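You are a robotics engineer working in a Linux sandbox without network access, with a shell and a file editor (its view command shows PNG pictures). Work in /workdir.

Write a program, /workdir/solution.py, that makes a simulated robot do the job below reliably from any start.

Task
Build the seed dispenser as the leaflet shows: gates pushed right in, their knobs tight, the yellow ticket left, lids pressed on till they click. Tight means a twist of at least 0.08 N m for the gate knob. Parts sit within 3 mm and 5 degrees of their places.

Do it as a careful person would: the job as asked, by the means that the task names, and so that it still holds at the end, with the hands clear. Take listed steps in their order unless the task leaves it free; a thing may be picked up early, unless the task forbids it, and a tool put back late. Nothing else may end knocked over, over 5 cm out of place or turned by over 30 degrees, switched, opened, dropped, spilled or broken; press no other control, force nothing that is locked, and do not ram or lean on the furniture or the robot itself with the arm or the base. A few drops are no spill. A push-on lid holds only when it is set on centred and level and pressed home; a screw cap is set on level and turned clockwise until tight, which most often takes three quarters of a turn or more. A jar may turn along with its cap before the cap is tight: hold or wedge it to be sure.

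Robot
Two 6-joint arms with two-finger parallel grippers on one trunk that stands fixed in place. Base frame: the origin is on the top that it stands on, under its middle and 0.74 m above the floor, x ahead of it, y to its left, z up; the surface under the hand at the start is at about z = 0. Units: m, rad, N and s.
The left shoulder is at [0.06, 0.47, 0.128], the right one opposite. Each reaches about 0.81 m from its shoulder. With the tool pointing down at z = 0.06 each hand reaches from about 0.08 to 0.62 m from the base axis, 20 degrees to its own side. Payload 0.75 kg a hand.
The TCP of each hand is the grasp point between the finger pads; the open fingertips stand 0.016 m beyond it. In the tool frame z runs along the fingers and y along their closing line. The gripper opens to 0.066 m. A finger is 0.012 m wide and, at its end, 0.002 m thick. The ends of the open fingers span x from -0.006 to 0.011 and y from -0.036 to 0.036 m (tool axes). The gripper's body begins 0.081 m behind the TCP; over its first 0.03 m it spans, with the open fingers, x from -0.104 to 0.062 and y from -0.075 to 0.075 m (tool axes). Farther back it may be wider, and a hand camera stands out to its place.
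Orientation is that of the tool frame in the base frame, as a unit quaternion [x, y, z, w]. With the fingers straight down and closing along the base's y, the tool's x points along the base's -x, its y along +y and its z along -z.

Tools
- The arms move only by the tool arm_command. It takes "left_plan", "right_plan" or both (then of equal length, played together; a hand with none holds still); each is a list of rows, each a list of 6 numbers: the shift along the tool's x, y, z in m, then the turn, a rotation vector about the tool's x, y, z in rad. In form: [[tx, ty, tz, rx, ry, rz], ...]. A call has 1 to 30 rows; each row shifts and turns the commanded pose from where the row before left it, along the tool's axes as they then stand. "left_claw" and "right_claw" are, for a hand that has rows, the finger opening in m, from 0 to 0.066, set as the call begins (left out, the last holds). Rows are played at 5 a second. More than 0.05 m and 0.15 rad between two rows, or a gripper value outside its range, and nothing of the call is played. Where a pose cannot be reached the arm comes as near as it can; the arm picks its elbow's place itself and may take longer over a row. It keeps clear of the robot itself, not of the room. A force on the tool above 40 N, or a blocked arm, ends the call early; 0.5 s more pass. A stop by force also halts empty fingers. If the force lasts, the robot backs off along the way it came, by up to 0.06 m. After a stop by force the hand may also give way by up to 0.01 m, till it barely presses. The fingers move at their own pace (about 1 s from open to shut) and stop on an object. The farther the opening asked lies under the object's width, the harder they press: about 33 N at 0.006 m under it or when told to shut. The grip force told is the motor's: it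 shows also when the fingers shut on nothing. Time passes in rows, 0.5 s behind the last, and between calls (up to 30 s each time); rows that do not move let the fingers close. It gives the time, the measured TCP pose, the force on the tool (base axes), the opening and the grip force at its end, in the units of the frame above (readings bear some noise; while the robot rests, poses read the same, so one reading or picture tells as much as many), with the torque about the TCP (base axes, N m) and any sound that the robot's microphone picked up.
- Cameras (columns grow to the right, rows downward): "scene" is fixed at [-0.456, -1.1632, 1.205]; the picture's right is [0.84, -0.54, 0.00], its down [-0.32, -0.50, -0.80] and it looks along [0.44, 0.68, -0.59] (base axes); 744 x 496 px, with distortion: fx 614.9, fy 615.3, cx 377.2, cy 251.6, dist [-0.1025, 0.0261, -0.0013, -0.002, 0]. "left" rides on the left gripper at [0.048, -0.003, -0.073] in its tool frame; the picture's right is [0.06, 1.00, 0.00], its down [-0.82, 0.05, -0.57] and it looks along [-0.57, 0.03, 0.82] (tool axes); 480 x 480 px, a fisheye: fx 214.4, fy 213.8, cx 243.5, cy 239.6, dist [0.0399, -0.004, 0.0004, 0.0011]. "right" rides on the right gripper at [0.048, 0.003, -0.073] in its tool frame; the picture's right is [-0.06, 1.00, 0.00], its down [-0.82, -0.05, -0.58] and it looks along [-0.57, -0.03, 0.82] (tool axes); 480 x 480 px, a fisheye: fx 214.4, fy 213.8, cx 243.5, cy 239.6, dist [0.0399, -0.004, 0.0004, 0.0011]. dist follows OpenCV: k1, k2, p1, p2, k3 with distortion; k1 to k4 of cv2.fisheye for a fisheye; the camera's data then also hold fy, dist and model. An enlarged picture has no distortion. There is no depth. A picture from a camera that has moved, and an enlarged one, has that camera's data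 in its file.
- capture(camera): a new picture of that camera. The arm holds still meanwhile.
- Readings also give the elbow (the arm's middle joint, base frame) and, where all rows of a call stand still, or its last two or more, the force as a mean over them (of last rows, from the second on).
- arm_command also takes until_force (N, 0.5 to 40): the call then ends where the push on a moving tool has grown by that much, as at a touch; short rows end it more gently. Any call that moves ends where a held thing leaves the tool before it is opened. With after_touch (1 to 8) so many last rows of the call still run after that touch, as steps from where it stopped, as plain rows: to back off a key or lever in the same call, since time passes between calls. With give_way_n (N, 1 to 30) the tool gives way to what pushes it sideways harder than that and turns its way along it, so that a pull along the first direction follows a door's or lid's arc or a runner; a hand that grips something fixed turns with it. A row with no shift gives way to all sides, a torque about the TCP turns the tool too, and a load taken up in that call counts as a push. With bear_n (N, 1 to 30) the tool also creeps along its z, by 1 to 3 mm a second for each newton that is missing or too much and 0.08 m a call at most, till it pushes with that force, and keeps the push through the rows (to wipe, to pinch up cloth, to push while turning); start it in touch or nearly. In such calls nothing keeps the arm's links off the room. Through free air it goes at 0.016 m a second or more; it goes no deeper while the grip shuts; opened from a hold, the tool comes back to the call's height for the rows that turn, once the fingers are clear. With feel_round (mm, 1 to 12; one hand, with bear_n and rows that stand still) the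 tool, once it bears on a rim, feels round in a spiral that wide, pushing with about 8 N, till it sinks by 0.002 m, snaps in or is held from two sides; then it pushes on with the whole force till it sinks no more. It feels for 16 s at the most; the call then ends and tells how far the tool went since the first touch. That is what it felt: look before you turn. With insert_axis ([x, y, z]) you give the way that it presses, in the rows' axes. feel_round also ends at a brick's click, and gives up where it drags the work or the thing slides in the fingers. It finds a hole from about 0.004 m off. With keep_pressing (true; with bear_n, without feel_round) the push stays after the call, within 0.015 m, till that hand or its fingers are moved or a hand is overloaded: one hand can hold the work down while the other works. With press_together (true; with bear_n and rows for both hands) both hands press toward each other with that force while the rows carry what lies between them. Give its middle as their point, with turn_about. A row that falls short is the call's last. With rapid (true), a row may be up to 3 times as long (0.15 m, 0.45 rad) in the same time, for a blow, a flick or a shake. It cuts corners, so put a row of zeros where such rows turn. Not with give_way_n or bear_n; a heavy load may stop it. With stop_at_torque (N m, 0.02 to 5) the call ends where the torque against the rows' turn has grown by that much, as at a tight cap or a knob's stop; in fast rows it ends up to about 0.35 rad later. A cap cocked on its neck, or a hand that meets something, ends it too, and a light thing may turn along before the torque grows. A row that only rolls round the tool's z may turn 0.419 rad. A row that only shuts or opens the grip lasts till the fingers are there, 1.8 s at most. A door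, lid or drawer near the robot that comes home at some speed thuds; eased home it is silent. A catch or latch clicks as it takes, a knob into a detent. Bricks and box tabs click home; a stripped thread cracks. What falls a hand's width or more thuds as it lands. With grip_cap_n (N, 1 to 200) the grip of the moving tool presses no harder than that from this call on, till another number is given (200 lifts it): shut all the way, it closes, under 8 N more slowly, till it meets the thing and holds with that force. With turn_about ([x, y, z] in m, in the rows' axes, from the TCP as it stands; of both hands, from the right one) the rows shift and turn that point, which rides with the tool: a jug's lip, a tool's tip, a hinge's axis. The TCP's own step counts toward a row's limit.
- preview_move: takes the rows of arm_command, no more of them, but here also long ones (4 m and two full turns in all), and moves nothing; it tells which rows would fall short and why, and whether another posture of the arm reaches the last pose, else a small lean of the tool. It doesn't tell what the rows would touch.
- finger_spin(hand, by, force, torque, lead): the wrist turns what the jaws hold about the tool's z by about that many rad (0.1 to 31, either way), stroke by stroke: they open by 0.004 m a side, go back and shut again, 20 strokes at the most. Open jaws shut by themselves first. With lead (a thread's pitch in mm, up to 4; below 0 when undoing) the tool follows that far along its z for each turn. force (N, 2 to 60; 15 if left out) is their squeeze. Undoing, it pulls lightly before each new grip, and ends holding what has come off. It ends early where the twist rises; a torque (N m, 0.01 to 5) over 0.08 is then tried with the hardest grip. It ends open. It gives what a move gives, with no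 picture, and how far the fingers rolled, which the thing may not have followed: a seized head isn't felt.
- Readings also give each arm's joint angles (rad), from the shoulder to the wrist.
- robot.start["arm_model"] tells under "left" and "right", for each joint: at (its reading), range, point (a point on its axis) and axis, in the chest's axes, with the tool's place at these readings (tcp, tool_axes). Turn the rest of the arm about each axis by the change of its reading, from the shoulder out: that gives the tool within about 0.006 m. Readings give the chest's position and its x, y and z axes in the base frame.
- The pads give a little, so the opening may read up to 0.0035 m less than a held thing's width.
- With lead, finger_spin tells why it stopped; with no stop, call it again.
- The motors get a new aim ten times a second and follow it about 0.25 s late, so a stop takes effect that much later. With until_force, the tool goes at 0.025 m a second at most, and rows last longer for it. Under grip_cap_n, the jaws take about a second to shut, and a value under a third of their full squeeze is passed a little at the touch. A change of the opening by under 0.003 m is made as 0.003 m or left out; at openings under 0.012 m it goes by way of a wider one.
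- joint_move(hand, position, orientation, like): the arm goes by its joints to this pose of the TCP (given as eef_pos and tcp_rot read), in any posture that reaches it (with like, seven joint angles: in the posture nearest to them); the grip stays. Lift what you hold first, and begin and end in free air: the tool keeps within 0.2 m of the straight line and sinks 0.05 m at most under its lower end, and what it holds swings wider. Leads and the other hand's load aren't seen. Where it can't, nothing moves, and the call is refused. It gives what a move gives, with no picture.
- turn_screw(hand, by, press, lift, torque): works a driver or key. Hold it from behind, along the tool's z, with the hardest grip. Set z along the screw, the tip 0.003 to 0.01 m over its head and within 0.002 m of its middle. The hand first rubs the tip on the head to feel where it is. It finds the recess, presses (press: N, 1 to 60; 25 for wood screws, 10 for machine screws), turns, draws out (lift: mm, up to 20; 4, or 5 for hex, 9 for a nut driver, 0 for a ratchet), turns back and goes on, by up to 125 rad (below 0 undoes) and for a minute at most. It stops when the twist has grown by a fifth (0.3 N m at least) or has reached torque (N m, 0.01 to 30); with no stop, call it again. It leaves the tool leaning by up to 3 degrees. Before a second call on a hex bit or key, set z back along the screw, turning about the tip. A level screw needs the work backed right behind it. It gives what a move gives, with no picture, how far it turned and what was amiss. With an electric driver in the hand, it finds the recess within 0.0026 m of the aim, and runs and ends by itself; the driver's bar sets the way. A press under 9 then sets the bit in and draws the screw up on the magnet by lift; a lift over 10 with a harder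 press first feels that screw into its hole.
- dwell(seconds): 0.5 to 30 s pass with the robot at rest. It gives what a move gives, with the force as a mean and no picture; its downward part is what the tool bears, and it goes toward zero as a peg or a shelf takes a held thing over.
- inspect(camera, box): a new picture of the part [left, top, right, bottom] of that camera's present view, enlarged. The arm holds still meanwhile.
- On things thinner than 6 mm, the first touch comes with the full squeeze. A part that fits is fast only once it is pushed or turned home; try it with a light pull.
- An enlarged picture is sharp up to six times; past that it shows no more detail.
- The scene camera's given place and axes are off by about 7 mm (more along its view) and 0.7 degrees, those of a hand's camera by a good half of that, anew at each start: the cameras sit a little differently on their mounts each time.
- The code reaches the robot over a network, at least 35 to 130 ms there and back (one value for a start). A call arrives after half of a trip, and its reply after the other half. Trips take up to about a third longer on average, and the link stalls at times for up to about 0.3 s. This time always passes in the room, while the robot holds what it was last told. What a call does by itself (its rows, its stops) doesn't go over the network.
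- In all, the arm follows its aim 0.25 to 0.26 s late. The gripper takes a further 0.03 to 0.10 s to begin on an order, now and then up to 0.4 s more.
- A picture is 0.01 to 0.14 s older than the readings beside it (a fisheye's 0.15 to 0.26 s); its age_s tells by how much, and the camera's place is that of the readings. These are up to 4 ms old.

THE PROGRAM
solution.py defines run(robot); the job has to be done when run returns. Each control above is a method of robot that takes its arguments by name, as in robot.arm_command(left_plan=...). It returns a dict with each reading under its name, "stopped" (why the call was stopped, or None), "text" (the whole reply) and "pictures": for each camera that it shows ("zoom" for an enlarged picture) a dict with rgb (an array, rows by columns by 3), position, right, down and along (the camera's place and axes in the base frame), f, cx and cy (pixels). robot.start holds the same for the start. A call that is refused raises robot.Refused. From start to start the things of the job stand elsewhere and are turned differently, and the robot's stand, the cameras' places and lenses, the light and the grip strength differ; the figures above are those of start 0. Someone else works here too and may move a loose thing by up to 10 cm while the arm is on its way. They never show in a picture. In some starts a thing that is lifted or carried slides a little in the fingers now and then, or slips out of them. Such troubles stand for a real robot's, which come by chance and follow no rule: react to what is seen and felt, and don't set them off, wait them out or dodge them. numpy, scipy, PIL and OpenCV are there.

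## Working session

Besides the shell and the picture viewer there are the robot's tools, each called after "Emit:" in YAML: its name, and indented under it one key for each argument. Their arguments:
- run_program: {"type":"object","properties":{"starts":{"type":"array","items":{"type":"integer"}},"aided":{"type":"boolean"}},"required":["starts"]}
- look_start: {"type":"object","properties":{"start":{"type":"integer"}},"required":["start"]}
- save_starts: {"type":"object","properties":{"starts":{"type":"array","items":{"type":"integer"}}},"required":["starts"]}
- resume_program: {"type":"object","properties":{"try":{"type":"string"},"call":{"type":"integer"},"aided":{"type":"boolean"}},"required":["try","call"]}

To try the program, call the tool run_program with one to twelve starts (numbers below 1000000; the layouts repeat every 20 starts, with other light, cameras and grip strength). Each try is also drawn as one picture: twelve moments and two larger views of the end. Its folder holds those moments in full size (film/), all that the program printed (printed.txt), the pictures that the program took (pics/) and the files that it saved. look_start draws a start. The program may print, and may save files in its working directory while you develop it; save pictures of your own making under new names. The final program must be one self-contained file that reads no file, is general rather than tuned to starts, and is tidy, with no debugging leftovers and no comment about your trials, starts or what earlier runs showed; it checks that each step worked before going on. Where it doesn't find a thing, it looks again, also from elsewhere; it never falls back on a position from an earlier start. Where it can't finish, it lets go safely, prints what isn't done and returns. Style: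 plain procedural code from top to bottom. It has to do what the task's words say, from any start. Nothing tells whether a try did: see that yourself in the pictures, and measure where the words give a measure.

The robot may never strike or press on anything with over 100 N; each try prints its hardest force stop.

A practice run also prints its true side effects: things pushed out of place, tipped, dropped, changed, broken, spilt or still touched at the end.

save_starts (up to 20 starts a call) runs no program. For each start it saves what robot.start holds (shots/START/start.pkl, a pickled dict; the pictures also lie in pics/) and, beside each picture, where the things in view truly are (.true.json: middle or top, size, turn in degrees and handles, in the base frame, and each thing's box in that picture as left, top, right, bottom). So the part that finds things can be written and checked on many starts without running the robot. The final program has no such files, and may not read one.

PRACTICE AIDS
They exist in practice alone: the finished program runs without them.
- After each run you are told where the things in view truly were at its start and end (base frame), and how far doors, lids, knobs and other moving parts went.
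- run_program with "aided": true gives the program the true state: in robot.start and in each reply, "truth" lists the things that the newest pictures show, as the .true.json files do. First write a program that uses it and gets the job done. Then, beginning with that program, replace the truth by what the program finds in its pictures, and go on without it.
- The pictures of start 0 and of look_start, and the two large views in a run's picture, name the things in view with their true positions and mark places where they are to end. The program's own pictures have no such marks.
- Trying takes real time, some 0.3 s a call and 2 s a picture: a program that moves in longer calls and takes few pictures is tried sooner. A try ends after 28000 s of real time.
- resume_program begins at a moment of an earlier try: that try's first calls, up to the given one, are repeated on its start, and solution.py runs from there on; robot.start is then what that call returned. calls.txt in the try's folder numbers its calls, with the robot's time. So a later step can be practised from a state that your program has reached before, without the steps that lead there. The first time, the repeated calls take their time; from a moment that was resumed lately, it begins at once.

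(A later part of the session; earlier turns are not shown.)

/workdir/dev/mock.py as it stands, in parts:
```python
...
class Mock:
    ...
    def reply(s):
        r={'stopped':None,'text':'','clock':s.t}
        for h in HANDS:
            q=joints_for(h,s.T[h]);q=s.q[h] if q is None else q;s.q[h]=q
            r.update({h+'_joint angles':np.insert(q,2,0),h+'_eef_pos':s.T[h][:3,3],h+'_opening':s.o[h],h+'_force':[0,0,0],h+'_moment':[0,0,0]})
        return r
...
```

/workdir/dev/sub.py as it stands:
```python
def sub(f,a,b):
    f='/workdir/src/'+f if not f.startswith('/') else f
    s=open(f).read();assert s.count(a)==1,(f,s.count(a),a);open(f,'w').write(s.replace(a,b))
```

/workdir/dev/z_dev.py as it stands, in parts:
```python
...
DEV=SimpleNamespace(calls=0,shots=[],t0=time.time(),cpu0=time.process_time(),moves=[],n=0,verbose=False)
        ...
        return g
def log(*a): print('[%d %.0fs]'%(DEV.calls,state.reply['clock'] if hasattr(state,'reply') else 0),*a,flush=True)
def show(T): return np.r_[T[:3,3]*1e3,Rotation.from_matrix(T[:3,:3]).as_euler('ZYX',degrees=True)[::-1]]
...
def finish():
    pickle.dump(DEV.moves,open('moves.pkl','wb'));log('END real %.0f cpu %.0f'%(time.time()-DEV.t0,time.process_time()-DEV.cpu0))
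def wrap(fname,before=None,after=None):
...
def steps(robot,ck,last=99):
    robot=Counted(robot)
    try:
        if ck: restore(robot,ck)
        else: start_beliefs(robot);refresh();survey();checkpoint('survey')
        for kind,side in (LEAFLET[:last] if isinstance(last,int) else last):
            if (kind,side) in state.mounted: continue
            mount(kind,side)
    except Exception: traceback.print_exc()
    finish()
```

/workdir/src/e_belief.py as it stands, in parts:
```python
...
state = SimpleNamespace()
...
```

Emit:
run_program:
  starts: [2,3,6,11]

```text
start 2: the program ran to its end; ended at 170 s after 148 calls; force stops 0; side effects: none; picture: runs/029_start2/film.png
truly, at the start (base frame, m): dispenser foot middle [0.42, 0.1, 0.018], turned -90.0 degrees; bin bracket middle [0.217, 0.297, 0.024], turned -75.0 degrees; spill pan middle [0.413, 0.296, 0.009], turned -2.0 degrees; spill grid middle [0.569, 0.258, 0.007], turned -85.0 degrees; side panel middle [0.507, 0.441, 0.062], turned -95.0 degrees; spout housing middle [0.349, -0.063, 0.032], turned -82.0 degrees; slide gate middle [0.251, 0.133, 0.014], turned -74.0 degrees; seed hopper middle [0.453, -0.06, 0.058], turned -93.0 degrees; hopper pane middle [0.473, -0.278, 0.037], turned -77.0 degrees; chia price ticket middle [0.396, -0.296, 0.029], turned -77.0 degrees; side panel middle [0.503, 0.393, 0.062], turned -95.0 degrees; spout housing middle [0.352, -0.179, 0.032], turned -81.0 degrees; slide gate middle [0.264, 0.056, 0.014], turned -93.0 degrees; seed hopper middle [0.468, -0.144, 0.058], turned -80.0 degrees; flax price ticket middle [0.435, -0.287, 0.029], turned -77.0 degrees; gate knob middle [0.228, -0.232, 0.01], turned -113.0 degrees
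truly, at the end (base frame, m): dispenser foot middle [0.42, 0.1, 0.018], turned -90.0 degrees; bin bracket middle [0.217, 0.297, 0.024], turned -75.0 degrees; spill pan middle [0.413, 0.296, 0.009], turned -2.0 degrees; spill grid middle [0.569, 0.258, 0.007], turned -85.0 degrees; side panel middle [0.42, 0.184, 0.068], turned -90.0 degrees; spout housing middle [0.349, -0.063, 0.032], turned -82.0 degrees; slide gate middle [0.251, 0.133, 0.014], turned -74.0 degrees; seed hopper middle [0.453, -0.06, 0.058], turned -93.0 degrees; hopper pane middle [0.473, -0.278, 0.037], turned -77.0 degrees; chia price ticket middle [0.396, -0.296, 0.029], turned -77.0 degrees; side panel middle [0.42, 0.016, 0.068], turned -90.0 degrees; spout housing middle [0.352, -0.179, 0.032], turned -81.0 degrees; slide gate middle [0.264, 0.056, 0.014], turned -93.0 degrees; seed hopper middle [0.468, -0.144, 0.058], turned -80.0 degrees; hopper pane middle [0.512, -0.269, 0.037], turned -77.0 degrees; flax price ticket middle [0.435, -0.287, 0.029], turned -77.0 degrees
156s]   accept #106 r panel 1 m=0.63 n=335 d [-0.2 -0.2  0.3  0.2  0.   0.1] sd [0.6 0.6 0.3 0.4 0.4 0.2]
[133 156s]   LOOK panel 1 True go 34.4 aside [ 1.3 -0.8  0. ] turn [-0.4 -0.3  0.1]
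[134 157s]     mv go 31.6 aside [ 1. -1.  0.] turn [-0.3 -0.4  0.1] F [-0.7, -0.6, 1.4] M [0.06, 0.13, -0.04] e [ 0.3  0.4  0.4 -0.3 -0.1  0.1] op 11.0
[135 158s]     mv go 27.0 aside [-0.9  0.6  0. ] turn [-0.1 -0.1  0.1] F [0.6, -0.1, 1.6] M [0.1, 0.11, 0.01] e [ 0.2  0.4  0.1 -0.3 -0.  -0. ] op 11.0
[136 158s]     mv go 25.5 aside [-1.4  0.9  0. ] turn [0.1 0.1 0. ] F [-2.2, 1.7, -0.4] M [0.07, 0.04, 0.02] e [ 0.2  0.5 -0.2 -0.3 -0.1 -0.1] op 11.0
[137 159s]     mv go 23.2 aside [-1.1  0.5  0. ] turn [0.2 0.2 0. ] F [-4.0, 3.3, -0.4] M [0.1, 0.07, -0.05] e [ 0.1  0.5 -0.3 -0.3 -0.2 -0.1] op 11.0
[138 160s]     mv go 21.4 aside [-0.7  0.   0. ] turn [ 0.2  0.3 -0.1] F [-4.4, 2.5, -1.0] M [0.06, 0.1, -0.02] e [ 0.1  0.4 -0.4 -0.3 -0.2  0. ] op 11.0
[139 161s]     mv go 21.1 aside [-0.1 -0.4  0. ] turn [ 0.2  0.2 -0.1] F [-1.7, 1.7, 1.2] M [0.17, 0.21, -0.01] e [ 0.   0.4 -0.  -0.3 -0.4 -0. ] op 11.0
[139 161s] ENTER panel 1 True go 21.1 aside [-0.1 -0.4  0. ] turn [ 0.2  0.2 -0.1]
[139 161s] ENTER panel 1 True go 21.1 aside [-0.1 -0.4  0. ] turn [ 0.2  0.2 -0.1]
[140 163s]     mv go 2.1 aside [ 1.4 -1.7  0. ] turn [-0.2 -0.1 -0.2] F [-1.4, 0.8, 8.4] M [0.2, 0.08, -0.08] e [ 0.   0.3  0.6 -0.3 -0.7  0.3] op 11.0
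[141 164s]     mv go 1.1 aside [ 1.6 -2.2  0. ] turn [-0.6 -0.5 -0.1] F [-5.6, 4.0, 18.1] M [0.33, 0.11, -0.08] e [ 0.   1.1  0.9 -0.4 -1.3  0.2] op 11.0
[142 165s]     mv go 1.0 aside [ 1.6 -2.2  0. ] turn [-0.6 -0.5 -0.1] F [-6.8, 3.8, 18.2] M [0.37, 0.15, -0.06] e [ 0.   1.2  0.9 -0.4 -1.4  0.2] op 11.0
[143 166s]     mv go 1.2 aside [ 1.5 -2.3  0. ] turn [-0.6 -0.5 -0.1] F [-1.0, 1.4, -0.4] M [-0.05, -0.19, -0.01] e [-0.   0.  -0.  -0.1  0.1  0.2] op 11.0
[148 170s]   accept #107 l foot m=0.65 n=1235 d [-0.2 -0.4  1.1 -0.1  0.   0. ] sd [0.3 0.3 0.3 0.1 0.1 0.1]
[148 170s]   accept #108 r foot m=0.54 n=1049 d [-0.1 -0.2  0.1  0.   0.1  0. ] sd [0.3 0.3 0.2 0.1 0.1 0.2]
[148 170s]   accept #109 l panel 1 m=0.60 n=207 d [-0.4  0.5 -0.5 -0.4 -0.1  0.1] sd [1.5 1.5 1.5 1.2 1.2 1.2]
[148 170s]   accept #110 r panel 1 m=0.66 n=236 d [-1.   1.8 -0.2  0.8  0.5  0.1] sd [1.2 1.3 0.7 0.7 0.6 0.3]
[148 170s]   LOOK panel 1 True go 0.5 aside [ 0.4 -0.2  0. ] turn [-0.2 -0.2 -0. ]
[148 170s] CHECKPOINT done panel 1 call 148 real 207 cpu 13
[148 170s] END real 207 cpu 13

start 3: the program ran to its end; ended at 177 s after 151 calls; force stops 0; side effects: none; picture: runs/029_start3/film.png
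truly, at the start (base frame, m): dispenser foot middle [0.423, 0.11, 0.018], turned -85.0 degrees; bin bracket middle [0.218, 0.288, 0.024], turned -95.0 degrees; spill pan middle [0.416, 0.289, 0.009], turned -4.0 degrees; spill grid middle [0.634, 0.26, 0.007], turned -87.0 degrees; side panel middle [0.46, 0.427, 0.062], turned -90.0 degrees; spout housing middle [0.387, -0.058, 0.032], turned -110.0 degrees; slide gate middle [0.272, 0.151, 0.014], turned -89.0 degrees; seed hopper middle [0.521, -0.053, 0.058], turned -107.0 degrees; hopper pane middle [0.487, -0.246, 0.037], turned -92.0 degrees; chia price ticket middle [0.408, -0.243, 0.029], turned -92.0 degrees; side panel middle [0.46, 0.379, 0.062], turned -90.0 degrees; spout housing middle [0.397, -0.154, 0.032], turned -101.0 degrees; slide gate middle [0.222, 0.083, 0.014], turned -99.0 degrees; seed hopper middle [0.508, -0.15, 0.058], turned -104.0 degrees; hopper pane middle [0.527, -0.248, 0.037], turned -92.0 degrees; flax price ticket middle [0.448, -0.245, 0.029], turned -92.0 degrees
truly, at the end (base frame, m): dispenser foot middle [0.423, 0.11, 0.018], turned -85.0 degrees; bin bracket middle [0.218, 0.288, 0.024], turned -95.0 degrees; spill pan middle [0.416, 0.289, 0.009], turned -4.0 degrees; spill grid middle [0.634, 0.26, 0.007], turned -87.0 degrees; side panel middle [0.415, 0.193, 0.068], turned -85.0 degrees; spout housing middle [0.387, -0.058, 0.032], turned -110.0 degrees; slide gate middle [0.272, 0.151, 0.014], turned -89.0 degrees; seed hopper middle [0.521, -0.053, 0.058], turned -107.0 degrees; hopper pane middle [0.487, -0.246, 0.037], turned -92.0 degrees; chia price ticket middle [0.408, -0.243, 0.029], turned -92.0 degrees; side panel middle [0.431, 0.026, 0.068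], turned -85.0 degrees; spout housing middle [0.397, -0.154, 0.032], turned -101.0 degrees; slide gate middle [0.222, 0.083, 0.014], turned -99.0 degrees; seed hopper middle [0.508, -0.15, 0.058], turned -104.0 degrees; hopper pane middle [0.527, -0.248, 0.037], turned -92.0 degrees; flax price ticket middle [0.448, -0.245, 0.029], turned -92.0 degrees
0.1  0.1  0.   0. ] sd [0.2 0.2 0.2 0.1 0.1 0.2]
[137 163s]   accept #109 l panel 1 m=0.58 n=316 d [ 0.  -0.   0.2  0.   0.  -0. ] sd [0.4 0.4 0.4 0.2 0.3 0.2]
[137 163s]   accept #110 r panel 1 m=0.66 n=299 d [ 0.  -0.1 -0.  -0.1 -0.   0. ] sd [0.4 0.4 0.3 0.2 0.2 0.2]
[137 163s]   LOOK panel 1 True go 36.5 aside [ 2.  -2.7  0. ] turn [-0.7 -0.3 -0.3]
[138 164s]     mv go 29.9 aside [-1.   0.1  0. ] turn [-0.3  0.1 -0.1] F [4.4, -4.6, 0.3] M [0.07, 0.09, 0.0] e [ 0.  -1.   0.6 -0.5 -0.8  0.4] op 11.2
[139 165s]     mv go 28.9 aside [ 0.7 -1.   0. ] turn [-0.6 -0.2  0.1] F [-0.2, 0.1, 0.1] M [0.03, 0.04, -0.03] e [-0.   0.3  0.4 -0.5 -0.4  0.3] op 11.2
[140 166s]     mv go 28.3 aside [2.2 0.8 0. ] turn [-0.3 -0.4 -0. ] F [-0.4, 0.2, 0.4] M [-0.01, 0.06, -0.01] e [ 0.2  0.4  0.8 -0.4 -0.6  0.5] op 11.2
[141 167s]     mv go 23.5 aside [-0.  -0.1  0. ] turn [-0.2 -0.3  0. ] F [-0.4, 0.4, 1.9] M [0.04, 0.12, 0.0] e [ 0.1  0.4  0.6 -0.3 -0.5  0.3] op 11.2
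[142 168s]     mv go 22.1 aside [-0.1 -0.3  0. ] turn [-0.2 -0.3  0. ] F [0.6, 0.2, 4.1] M [0.11, 0.2, 0.0] e [-0.   0.4  0.6 -0.1 -0.4  0.2] op 11.2
[143 168s]     mv go 20.2 aside [-0. -0.  0.] turn [-0.1 -0.3  0. ] F [-0.2, -1.4, 0.8] M [0.09, 0.04, 0.01] e [-0.   0.5  0.6 -0.1 -0.4  0.1] op 11.2
[143 168s] ENTER panel 1 True go 20.2 aside [-0. -0.  0.] turn [-0.1 -0.3  0. ]
[143 168s] ENTER panel 1 True go 20.2 aside [-0. -0.  0.] turn [-0.1 -0.3  0. ]
[144 170s]     mv go -0.1 aside [-0.6  0.1  0. ] turn [0.  0.2 0. ] F [-1.0, 0.4, 5.1] M [0.12, -0.05, 0.0] e [-0.   0.4  0.6 -0.2 -0.5  0.2] op 11.2
[145 172s]     mv go -0.1 aside [ 0.2 -2.   0. ] turn [-0.4 -0.3 -0.1] F [-2.3, 1.1, 17.3] M [0.24, 0.33, -0.01] e [-0.1  1.2  1.2 -0.2 -1.3  0.2] op 11.2
[146 173s]     mv go 0.2 aside [ 0.  -1.5  0. ] turn [-0.4 -0.3 -0.1] F [-1.8, 3.6, -3.5] M [-0.16, -0.19, 0.0] e [ 0.   0.   0.  -0.1 -0.2  0.4] op 11.2
[151 177s]   accept #111 l foot m=0.64 n=1431 d [-0.4 -0.1  0.1  0.1  0.  -0. ] sd [0.3 0.3 0.2 0.1 0.1 0.1]
[151 177s]   accept #112 r foot m=0.61 n=1539 d [-0.2 -0.1 -0.2  0.1  0.1 -0.1] sd [0.3 0.3 0.2 0.1 0.1 0.1]
[151 177s]   accept #113 l panel 1 m=0.71 n=338 d [-0.4  0.8 -0.2 -0.2  0.2  0. ] sd [1.5 1.5 1.5 1.2 1.2 1.2]
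[151 177s]   accept #114 r panel 1 m=0.68 n=284 d [ 0.1  0.4 -0.3  0.3 -0.   0. ] sd [1.  0.7 0.7 0.4 0.5 0.3]
[151 177s]   LOOK panel 1 True go -0.3 aside [-0.2 -0.6  0. ] turn [-0.4 -0.1 -0.1]
[151 177s] CHECKPOINT done panel 1 call 151 real 219 cpu 14
[151 177s] END real 219 cpu 14

start 6: the program ran to its end; ended at 192 s after 179 calls; force stops 0; side effects: none; picture: runs/029_start6/film.png
truly, at the start (base frame, m): dispenser foot middle [0.408, 0.106, 0.018], turned -90.0 degrees; bin bracket middle [0.214, 0.308, 0.024], turned -79.0 degrees; spill pan middle [0.374, 0.296, 0.009], turned -2.0 degrees; spill grid middle [0.565, 0.258, 0.007], turned -87.0 degrees; side panel middle [0.427, 0.453, 0.062], turned -85.0 degrees; spout housing middle [0.364, -0.074, 0.032], turned -89.0 degrees; slide gate middle [0.261, 0.144, 0.014], turned -94.0 degrees; seed hopper middle [0.489, -0.064, 0.058], turned -81.0 degrees; hopper pane middle [0.478, -0.273, 0.037], turned -86.0 degrees; chia price ticket middle [0.4, -0.278, 0.029], turned -86.0 degrees; side panel middle [0.432, 0.405, 0.062], turned -85.0 degrees; spout housing middle [0.355, -0.173, 0.032], turned -75.0 degrees; slide gate middle [0.268, 0.07, 0.014], turned -85.0 degrees; seed hopper middle [0.462, -0.166, 0.058], turned -72.0 degrees; hopper pane middle [0.518, -0.271, 0.037], turned -86.0 degrees; flax price ticket middle [0.44, -0.276, 0.029], turned -86.0 degrees
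truly, at the end (base frame, m): dispenser foot middle [0.408, 0.106, 0.018], turned -90.0 degrees; bin bracket middle [0.214, 0.308, 0.024], turned -79.0 degrees; spill pan middle [0.374, 0.296, 0.009], turned -2.0 degrees; spill grid middle [0.565, 0.258, 0.007], turned -87.0 degrees; side panel middle [0.408, 0.022, 0.068], turned -90.0 degrees; spout housing middle [0.364, -0.074, 0.032], turned -89.0 degrees; slide gate middle [0.261, 0.144, 0.014], turned -94.0 degrees; seed hopper middle [0.489, -0.064, 0.058], turned -81.0 degrees; hopper pane middle [0.478, -0.273, 0.037], turned -86.0 degrees; chia price ticket middle [0.4, -0.278, 0.029], turned -86.0 degrees; side panel middle [0.408, 0.19, 0.068], turned -90.0 degrees; spout housing middle [0.355, -0.173, 0.032], turned -75.0 degrees; slide gate middle [0.268, 0.07, 0.014], turned -85.0 degrees; seed hopper middle [0.462, -0.166, 0.058], turned -72.0 degrees; hopper pane middle [0.518, -0.271, 0.037], turned -86.0 degrees; flax price ticket middle [0.44, -0.276, 0.029], turned -86.0 degrees
.2  0.2  0.1  0.2  0. ] sd [0.4 0.3 0.3 0.2 0.2 0.2]
[165 178s]   accept #127 l panel 2 m=0.46 n=314 d [ 0.2  0.   0.3  0.1 -0.1 -0.1] sd [0.4 0.5 0.4 0.3 0.3 0.2]
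[165 178s]   accept #128 r panel 2 m=0.60 n=336 d [-0.1 -0.3  0.1 -0.1 -0.   0.2] sd [0.5 0.5 0.3 0.3 0.3 0.2]
[165 178s]   LOOK panel 2 True go 32.8 aside [ 0.  -0.7  0. ] turn [-0.3 -0.4 -0.2]
[166 180s]     mv go 30.4 aside [ 0.1 -0.7  0. ] turn [-0.3 -0.4 -0. ] F [0.6, -0.5, 1.1] M [0.1, 0.07, 0.01] e [-0.1  0.5  0.1 -0.1  0.  -0. ] op 11.2
[167 180s]     mv go 29.0 aside [ 0.  -0.5  0. ] turn [-0.2 -0.4 -0.2] F [-1.2, 0.1, 0.2] M [0.02, -0.01, 0.02] e [-0.1  0.5  0.2 -0.1 -0.  -0.1] op 11.2
[168 181s]     mv go 24.4 aside [-0.5  0.1  0. ] turn [ 0.1 -0.  -0.1] F [-1.8, 0.5, -0.8] M [-0.03, -0.02, -0.02] e [-0.2  0.2  0.5  0.  -0.3 -0.2] op 11.2
[169 182s]     mv go 23.4 aside [-0.4  0.4  0. ] turn [ 0.1  0.2 -0.1] F [-4.0, 1.7, -2.6] M [-0.03, -0.11, 0.0] e [-0.1  0.1  0.3 -0.2 -0.3 -0. ] op 11.2
[170 183s]     mv go 23.3 aside [-0.4  0.4  0. ] turn [ 0.1  0.2 -0.2] F [-1.3, 0.4, 0.0] M [0.05, 0.05, -0.02] e [-0.1  0.3  0.5 -0.2 -0.5  0.1] op 11.2
[171 184s]     mv go 20.7 aside [0.5 0.3 0. ] turn [0.1 0.3 0.1] F [-1.5, 0.1, 2.7] M [0.18, 0.2, 0.06] e [ 0.   0.1  0.8 -0.2 -0.8  0.1] op 11.2
[171 184s] ENTER panel 2 True go 20.7 aside [0.5 0.3 0. ] turn [0.1 0.3 0.1]
[171 184s] ENTER panel 2 True go 20.7 aside [0.5 0.3 0. ] turn [0.1 0.3 0.1]
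[172 185s]     mv go 0.6 aside [ 1.  -0.1  0. ] turn [ 0.  -0.3  0. ] F [-0.9, 0.1, 7.9] M [0.17, 0.0, 0.03] e [-0.   0.3  0.7 -0.1 -0.6 -0.1] op 11.2
[173 187s]     mv go 0.5 aside [ 1.8 -0.8  0. ] turn [-0.4 -0.9  0. ] F [-3.3, 3.1, 17.0] M [0.3, 0.3, -0.02] e [-0.   1.3  0.9 -0.1 -1.  -0. ] op 11.2
[174 188s]     mv go 0.5 aside [ 1.8 -1.   0. ] turn [-0.5 -1.   0.1] F [-1.3, 1.2, -1.2] M [-0.05, -0.13, 0.03] e [-0.  -0.   0.  -0.2 -0.1 -0.3] op 11.2
[179 192s]   accept #129 l foot m=0.54 n=1441 d [ 0.4 -0.9  0.4 -0.2  0.1  0.1] sd [0.3 0.3 0.3 0.2 0.1 0.1]
[179 192s]   accept #130 r foot m=0.47 n=1051 d [-0.2  0.  -0.  -0.   0.1 -0.1] sd [0.3 0.3 0.2 0.1 0.1 0.2]
[179 192s]   accept #131 l panel 2 m=0.54 n=321 d [ 0.2  0.5  0.4 -0.2 -0.1 -0.4] sd [1.5 1.5 1.5 1.2 1.2 1.2]
[179 192s]   accept #132 r panel 2 m=0.66 n=235 d [-1.2  1.5 -0.5  0.4  0.5  0.2] sd [0.8 1.2 0.9 0.6 0.4 0.4]
[179 192s]   LOOK panel 2 True go 0.4 aside [1.3 0.8 0. ] turn [-0.1 -0.7 -0.2]
[179 192s] CHECKPOINT done panel 1 call 179 real 238 cpu 16
[179 192s] END real 238 cpu 16

start 11: the program ran to its end; ended at 234 s after 175 calls; force stops 0; side effects: none; picture: runs/029_start11/film.png
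truly, at the start (base frame, m): dispenser foot middle [0.368, 0.146, 0.018], turned -94.0 degrees; bin bracket middle [0.224, 0.373, 0.024], turned -93.0 degrees; spill pan middle [0.373, 0.348, 0.009], turned -4.0 degrees; spill grid middle [0.574, 0.272, 0.007], turned -83.0 degrees; side panel middle [0.406, 0.505, 0.062], turned -53.0 degrees; spout housing middle [0.314, -0.009, 0.032], turned -100.0 degrees; slide gate middle [0.216, 0.175, 0.014], turned -86.0 degrees; seed hopper middle [0.427, -0.016, 0.058], turned -82.0 degrees; hopper pane middle [0.402, -0.202, 0.037], turned -65.0 degrees; chia price ticket middle [0.331, -0.236, 0.029], turned -65.0 degrees; side panel middle [0.435, 0.467, 0.062], turned -53.0 degrees; spout housing middle [0.308, -0.087, 0.032], turned -91.0 degrees; slide gate middle [0.217, 0.098, 0.014], turned -100.0 degrees; seed hopper middle [0.42, -0.097, 0.058], turned -91.0 degrees; hopper pane middle [0.438, -0.185, 0.037], turned -65.0 degrees; flax price ticket middle [0.367, -0.219, 0.029], turned -65.0 degrees
truly, at the end (base frame, m): dispenser foot middle [0.368, 0.146, 0.018], turned -94.0 degrees; bin bracket middle [0.224, 0.373, 0.024], turned -93.0 degrees; spill pan middle [0.373, 0.348, 0.009], turned -4.0 degrees; spill grid middle [0.574, 0.272, 0.007], turned -83.0 degrees; side panel middle [0.362, 0.062, 0.068], turned -94.0 degrees; spout housing middle [0.314, -0.009, 0.032], turned -100.0 degrees; slide gate middle [0.216, 0.175, 0.014], turned -86.0 degrees; seed hopper middle [0.427, -0.016, 0.058], turned -82.0 degrees; hopper pane middle [0.402, -0.202, 0.037], turned -65.0 degrees; chia price ticket middle [0.331, -0.236, 0.029], turned -65.0 degrees; side panel middle [0.374, 0.229, 0.068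], turned -94.0 degrees; spout housing middle [0.308, -0.087, 0.032], turned -91.0 degrees; slide gate middle [0.217, 0.098, 0.014], turned -100.0 degrees; seed hopper middle [0.42, -0.097, 0.058], turned -91.0 degrees; hopper pane middle [0.438, -0.185, 0.037], turned -65.0 degrees; flax price ticket middle [0.367, -0.219, 0.029], turned -65.0 degrees
 0.1  0.2  0.   0.   0. ] sd [0.3 0.3 0.2 0.1 0.1 0.2]
[161 220s]   accept #153 l panel 2 m=0.63 n=386 d [-0.2 -0.6  0.2 -0.3  0.  -0. ] sd [0.5 0.3 0.4 0.2 0.3 0.2]
[161 220s]   accept #154 r panel 2 m=0.67 n=333 d [-0.4  0.3 -0.3  0.2  0.1 -0.1] sd [0.4 0.3 0.3 0.2 0.2 0.2]
[161 220s]   LOOK panel 2 True go 33.7 aside [ 1.3 -0.4  0. ] turn [-0.4 -0.4  0.4]
[162 221s]     mv go 31.2 aside [0.4 0.7 0. ] turn [-0.3 -0.4  0.1] F [1.3, -1.2, 1.0] M [0.06, 0.14, -0.01] e [ 0.2  0.3  0.  -0.  -0.2 -0. ] op 11.2
[163 222s]     mv go 29.4 aside [ 1.9 -0.3  0. ] turn [-0.4 -0.6  0.1] F [0.2, -0.4, 1.5] M [0.04, 0.09, 0.0] e [ 0.3  0.4  0.1 -0.   0.   0.2] op 11.2
[164 223s]     mv go 26.6 aside [0.3 0.6 0. ] turn [-0.2 -0.2  0.1] F [0.5, 0.2, 0.6] M [0.01, 0.03, -0.03] e [ 0.4  0.3  0.3 -0.  -0.2  0.3] op 11.2
[165 224s]     mv go 23.6 aside [-0.1  0.2  0. ] turn [-0.1 -0.1  0.1] F [0.6, -0.8, 1.9] M [0.07, 0.12, 0.04] e [ 0.4  0.2  0.4 -0.  -0.3  0.3] op 11.2
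[166 224s]     mv go 21.4 aside [-0.2 -0.4  0. ] turn [-0.1 -0.1  0.2] F [1.7, 1.0, 0.6] M [0.08, 0.1, -0.01] e [ 0.3  0.2  0.3 -0.  -0.2  0.2] op 11.2
[167 225s]     mv go 20.2 aside [-0.1 -0.5  0. ] turn [-0.1 -0.   0.2] F [0.6, 0.0, 1.1] M [0.12, 0.12, -0.03] e [ 0.2  0.1  0.5 -0.  -0.3 -0. ] op 11.2
[167 225s] ENTER panel 2 True go 20.2 aside [-0.1 -0.5  0. ] turn [-0.1 -0.   0.2]
[167 225s] ENTER panel 2 True go 20.2 aside [-0.1 -0.5  0. ] turn [-0.1 -0.   0.2]
[168 227s]     mv go 0.4 aside [ 0.2 -0.5  0. ] turn [-0.  -0.1 -0. ] F [0.1, 0.5, 1.5] M [0.13, 0.19, 0.01] e [ 0.1  0.2  0.5  0.  -0.3 -0.1] op 11.2
[169 229s]     mv go -0.1 aside [ 1.4 -1.3  0. ] turn [-0.4 -0.6  0.1] F [-3.6, 3.5, 18.9] M [0.3, 0.35, 0.05] e [ 0.1  1.1  0.9 -0.  -1.  -0.2] op 11.2
[170 230s]     mv go 0.2 aside [ 1.  -0.7  0. ] turn [-0.3 -0.6  0. ] F [-2.0, 1.5, -0.8] M [-0.15, -0.11, -0.01] e [-0.   0.   0.   0.  -0.  -0.2] op 11.2
[175 234s]   accept #155 l foot m=0.57 n=1381 d [-0.   0.   0.1  0.  -0.  -0. ] sd [0.3 0.3 0.2 0.1 0.1 0.1]
[175 234s]   accept #156 r foot m=0.55 n=1069 d [0.  0.  0.  0.  0.1 0. ] sd [0.2 0.2 0.2 0.1 0.1 0.1]
[175 234s]   accept #157 l panel 2 m=0.52 n=400 d [-0.3  2.2  0.3  0.5  0.3 -0.1] sd [1.5 1.5 1.5 1.2 1.2 1.2]
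[175 234s]   accept #158 r panel 2 m=0.67 n=236 d [ 0.2 -0.3 -0.1  0.  -0.1 -0.1] sd [1.1 0.7 0.8 0.4 0.6 0.3]
[175 234s]   LOOK panel 2 True go 0.3 aside [1. 1. 0.] turn [ 0.1 -0.4 -0.1]
[175 234s] CHECKPOINT done panel 1 call 175 real 274 cpu 21
[175 234s] END real 274 cpu 21
```

```bash
cd /workdir; for s in 2 3 6 11; do echo == $s; grep -E "SEARCH|NO MATCH|SHIFT|RECOV|panel:" runs/029_start$s/printed.txt | cut -c1-120 | grep -v "left \[\]" ; grep -B1 "CHECKPOINT survey" runs/029_start$s/printed.txt | head -1; done; grep -E "guesses|SEARCH" runs/029_start11/printed.txt | cut -c1-200
python - <<'E'
import sys;sys.path.insert(0,'dev')
from sub import sub
sub('/workdir/dev/z_dev.py',"""def log(*a): print('[%d %.0fs]'%(DEV.calls,state.reply['clock'] if hasattr(state,'reply') else 0),*a,flush=True)""",
"""import builtins
def log(*a):
    with open('log.txt','a') as f: builtins.print('[%d %.0fs]'%(DEV.calls,state.reply['clock'] if hasattr(state,'reply') else 0),*a,file=f)
def print(*a): log('PRINT',*a);builtins.print('[%d]'%DEV.calls,*a,flush=True)""")
sub('/workdir/dev/z_dev.py',"except Exception: traceback.print_exc()","except Exception as e: log(traceback.format_exc());print('ENDED BY',repr(e))")
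sub('/workdir/dev/z_dev.py',"log('END real","print('END mounted',len(state.mounted)-1,'real")
E
```

```text
== 2
[61 73s]   guesses ['0.75/0.9@568,-76,5', '0.75/0.9@568,-76,5', '0.71/0.9@568,-77,6', '0.71/0.9@576,-67,5', '0.59/0.9@579,-78,7', '0.51/0.9@599,-76,5']
== 3
[61 75s]   guesses ['0.77/0.9@591,-60,0', '0.68/1.0@595,-60,0', '0.61/0.9@602,-61,2', '0.53/0.7@616,-37,1', '0.53/0.7@617,-37,1', '0.53/1.0@622,-61,0']
== 6
[61 72s]   guesses ['0.76/1.0@560,-115,0', '0.52/1.0@582,-95,0', '0.49/1.0@592,-83,0', '0.48/1.0@587,-122,0', '0.39/1.4@599,-56,-4', '0.37/1.0@612,-98,8']
== 11
[54 69s] SEARCH ['lid 1', 'lid 2'] [220. -50.   0.] left ['lid 2']
[56 72s] SEARCH ['lid 2'] [220. -50.   0.] left ['lid 2']
[58 76s] SEARCH ['lid 2'] [ 220. -220.    0.] left ['lid 2']
[60 80s]   NO MATCH #63 l ['rack', 'ticket 1'] (np.float64(0.24), 640)
[60 80s] SEARCH ['lid 2'] [220. 120.   0.] left ['lid 2']
[63 84s] SEARCH ['lid 2'] [390. -50.   0.] left ['lid 2']
[65 88s] SEARCH ['lid 2'] [ 390. -220.    0.] left ['lid 2']
[67 91s] SEARCH ['lid 2'] [390. 120.   0.] left ['lid 2']
[69 95s]   NO MATCH #79 r ['foot'] (0.0, 0)
[69 95s]   NO MATCH #81 r ['pan'] (0.0, 0)
[69 95s] SEARCH ['lid 2'] [ 220. -390.    0.] left ['lid 2']
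[71 98s] SEARCH ['lid 2'] [220. 290.   0.] left ['lid 2']
[75 104s] SEARCH ['lid 2'] [560. -50.   0.] left ['lid 2']
[77 108s] SEARCH ['lid 2'] [ 390. -390.    0.] left ['lid 2']
[79 112s] SEARCH ['lid 2'] [390. 290.   0.] left ['lid 2']
[88 125s]   guesses ['0.85/1.0@525,-51,-3', '0.85/1.0@525,-51,-3', '0.80/0.7@524,-51,-4', '0.69/0.9@535,-52,-1', '0.57/0.9@540,-57,1', '0.55/0.9@529,-40,-3']
[20 23s]   guesses ['0.57/1.0@375,129,-4', '0.56/1.0@375,128,-4', '0.56/1.0@374,128,-4', '0.55/1.0@376,129,-5', '0.43/1.0@392,127,-3', '0.42/1.0@375,110,-3']
[21 23s] SEARCH ['foot'] [400. 120.   0.] left []
[23 27s]   guesses ['0.65/1.0@370,341,84', '0.58/1.0@370,339,85', '0.36/1.0@336,344,85', '0.31/1.0@368,240,87', '0.31/1.0@333,342,82', '0.22/1.0@361,232,97']
[24 27s] SEARCH ['pan'] [380. 320.  95.] left []
[26 31s]   guesses ['0.56/1.0@215,369,-1', '0.56/1.0@215,369,-2', '0.53/1.0@214,370,-2', '0.33/1.0@213,336,-1', '0.32/1.0@215,405,-3', '0.31/1.0@214,405,0']
[27 31s] SEARCH ['bracket'] [180. 310.   0.] left []
[29 36s]   guesses ['0.54/1.0@565,271,7', '0.50/1.0@568,250,7', '0.48/1.0@562,293,7', '0.45/1.0@571,228,7', '0.42/1.0@559,314,7', '0.37/1.0@574,206,7']
[30 36s] SEARCH ['grid'] [570. 290.   0.] left []
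[32 40s]   guesses ['0.65/1.0@413,486,37', '0.49/0.9@407,481,36', '0.34/1.0@420,477,37', '0.24/0.9@488,338,0', '0.20/1.0@413,495,22', '0.18/1.0@429,452,20']
[33 40s] SEARCH ['block'] [460. 450.   0.] left []
[35 45s]   guesses ['0.68/1.0@208,171,3', '0.59/1.0@210,94,-10', '0.32/1.0@230,90,-9', '0.31/1.0@169,19,3', '0.60/0.2@363,50,-1', '0.64/0.1@349,54,-9']
[37 45s] SEARCH ['gate 1', 'gate 2'] [240. 140.   0.] left []
[40 54s]   guesses ['0.59/1.0@357,155,-8', '0.58/1.0@359,158,-6', '0.54/1.0@354,151,-7', '0.51/1.0@362,171,-8', '0.46/1.0@364,177,-8', '0.41/1.0@354,129,-7']
[42 57s]   guesses ['0.63/1.0@305,-89,-1', '0.63/1.0@312,-12,-10', '0.37/1.0@419,-99,5', '0.31/1.0@307,-44,-4', '0.31/1.0@415,-57,6', '0.23/1.0@325,30,-23']
[44 57s] SEARCH ['spout 1', 'spout 2'] [350. -90.   0.] left []
[46 60s]   guesses ['0.58/1.0@416,-98,0', '0.49/1.0@424,-18,7', '0.28/1.0@425,-14,20', '0.27/1.0@424,-44,-2', '0.26/1.0@423,-65,-17', '0.26/1.0@418,-100,-16']
[48 60s] SEARCH ['hopper 1', 'hopper 2'] [460. -80.   0.] left []
[50 64s]   guesses ['0.59/1.0@375,-213,25', '0.57/1.0@374,-213,24', '0.46/1.0@376,-216,28', '0.39/1.0@338,-230,24', '0.38/1.0@338,-231,25', '0.36/1.0@412,-195,25']
[51 64s] SEARCH ['rack'] [ 420. -250.    0.] left []
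[53 69s]   guesses ['0.69/1.0@182,22,2', '0.78/0.3@322,71,-1', '0.57/0.4@312,-20,0', '0.60/0.3@321,-78,0', '0.80/0.2@324,69,-7', '0.51/0.1@322,13,0']
[54 69s] SEARCH ['lid 1', 'lid 2'] [220. -50.   0.] left ['lid 2']
[56 72s]   guesses ['0.68/1.0@181,22,2', '0.39/0.1@323,-60,-80', '0.57/0.1@331,-72,10', '0.25/0.0@343,34,-28', '0.00/0.0@340,-72,6', '0.00/0.0@327,18,84']
[56 72s] SEARCH ['lid 2'] [220. -50.   0.] left ['lid 2']
[58 76s]   guesses ['0.59/0.6@331,-234,-65', '0.66/0.5@337,-225,25', '0.60/0.6@332,-234,-64', '0.68/0.4@342,-235,25', '0.26/0.8@301,-111,-19', '0.22/0.6@315,-109,66']
[58 76s] SEARCH ['lid 2'] [ 220. -220.    0.] left ['lid 2']
[60 80s]   guesses ['0.77/0.6@179,19,3', '0.56/0.5@322,207,85', '0.63/0.4@332,215,-4', '0.33/0.9@218,86,-10', '0.31/1.0@179,49,-2', '0.25/0.9@156,53,-2']
[60 80s] SEARCH ['lid 2'] [220. 120.   0.] left ['lid 2']
[62 84s]   guesses ['0.55/0.9@431,-6,7', '0.44/0.8@444,24,-82', '0.44/0.8@438,-38,0', '0.38/1.1@498,-87,-90', '0.38/0.6@436,15,6', '0.19/0.5@300,-74,0']
[63 84s] SEARCH ['lid 2'] [390. -50.   0.] left ['lid 2']
[65 88s]   guesses ['0.66/0.5@394,-204,-64', '0.66/0.4@394,-204,-64', '0.63/0.4@416,-194,-65', '0.46/0.6@335,-231,-65', '0.49/0.5@433,-186,-64', '0.27/0.5@294,-99,-10']
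[65 88s] SEARCH ['lid 2'] [ 390. -220.    0.] left ['lid 2']
[67 91s]   guesses ['0.52/0.5@324,209,85', '0.62/0.3@399,213,-3', '0.52/0.3@334,217,-4', '0.54/0.2@355,216,-3', '0.19/0.3@343,43,-3', '0.00/0.2@350,185,-5']
[67 91s] SEARCH ['lid 2'] [390. 120.   0.] left ['lid 2']
[69 95s]   guesses ['0.34/0.9@351,-267,19', '0.24/1.0@183,-471,-90', '0.24/1.0@183,-471,89', '0.23/1.0@149,-383,-45', '0.10/1.0@149,-483,-80', '0.06/0.9@297,-268,-60']
[69 95s] SEARCH ['lid 2'] [ 220. -390.    0.] left ['lid 2']
[71 98s]   guesses ['0.58/0.6@322,211,86', '0.58/0.6@322,211,-93', '0.65/0.4@227,310,-92', '0.56/0.3@194,311,88', '0.53/0.3@340,219,-2', '0.17/0.8@339,373,-4']
[71 98s] SEARCH ['lid 2'] [220. 290.   0.] left ['lid 2']
[73 104s]   guesses ['0.37/1.0@551,-106,-93', '0.35/1.0@561,-97,5', '0.34/1.0@554,-92,-85', '0.30/1.0@560,44,-93', '0.30/1.0@560,44,86', '0.24/1.0@685,8,-90']
[75 104s] SEARCH ['lid 2'] [560. -50.   0.] left ['lid 2']
[77 108s]   guesses ['0.16/0.8@369,-264,-23', '0.14/0.7@360,-267,6', '0.12/1.0@491,-507,84', '0.12/1.0@345,-508,85', '0.11/1.0@402,-508,85', '0.09/1.0@388,-508,84']
[77 108s] SEARCH ['lid 2'] [ 390. -390.    0.] left ['lid 2']
[79 112s]   guesses ['0.70/0.5@334,218,-3', '0.57/0.4@324,208,-93', '0.57/0.4@324,208,86', '0.76/0.3@396,214,-3', '0.41/0.1@353,214,-4', '0.17/0.2@352,192,0']
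[79 112s] SEARCH ['lid 2'] [390. 290.   0.] left ['lid 2']
[81 116s]   guesses ['0.57/1.0@552,-234,-2', '0.51/1.0@544,-225,86', '0.45/1.0@557,-226,-92', '0.45/1.0@557,-226,87', '0.44/1.0@562,-198,-88', '0.43/1.0@559,-197,86']
[82 116s] SEARCH ['lid 2'] [ 560. -220.    0.] left []
[84 121s]   guesses ['0.79/1.0@151,-149,7', '0.75/1.0@204,-61,-14', '0.75/1.0@204,-61,15', '0.53/0.8@296,-115,7', '0.00/0.0@320,-63,7']
[86 121s] SEARCH ['knob 1', 'knob 2'] [ 200. -170.    0.] left []
[88 125s]   guesses ['0.85/1.0@525,-51,-3', '0.85/1.0@525,-51,-3', '0.80/0.7@524,-51,-4', '0.69/0.9@535,-52,-1', '0.57/0.9@540,-57,1', '0.55/0.9@529,-40,-3']
```

```bash
cd /workdir; ls runs/029_start11/ov | sed -n '48,62p' | tr '\n' ' '; python dev/mont.py /tmp/a.png 3 1.0 runs/029_start11/ov/*_53.jpg runs/029_start11/ov/*_56.jpg runs/029_start11/ov/*_84.jpg  runs/029_start11/ov/*_88.jpg; cat dev/mont.py; ls runs/029_start11/ov/*_53.jpg
```

```text
0048_51.jpg 0049_53.jpg 0050_53.jpg 0051_53.jpg 0052_53.jpg 0053_54.jpg 0054_56.jpg 0055_56.jpg 0056_56.jpg 0057_56.jpg 0058_58.jpg 0059_58.jpg 0060_58.jpg 0061_58.jpg 0062_60.jpg import sys
from PIL import Image, ImageDraw
def mont(files,out,cols=2,scale=1.0,rot=False):
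    ims=[Image.open(f).convert('RGB') for f in files]
    if rot: ims=[i.rotate(180) for i in ims]
    ims=[i.resize((int(i.width*scale),int(i.height*scale)),Image.LANCZOS) for i in ims]
    w=max(i.width for i in ims);h=max(i.height for i in ims)
    M=Image.new('RGB',(w*cols,h*((len(ims)+cols-1)//cols)))
    for k,i in enumerate(ims):
        ImageDraw.Draw(i).text((3,3),files[k].split('/')[-1],fill=(255,0,255))
        M.paste(i,(w*(k%cols),h*(k//cols)))
    M.save(out)
if __name__=='__main__':
    mont(sys.argv[4:],sys.argv[1],int(sys.argv[2]),abs(float(sys.argv[3])),float(sys.argv[3])<0)
runs/029_start11/ov/0049_53.jpg
runs/029_start11/ov/0050_53.jpg
runs/029_start11/ov/0051_53.jpg
runs/029_start11/ov/0052_53.jpg
```

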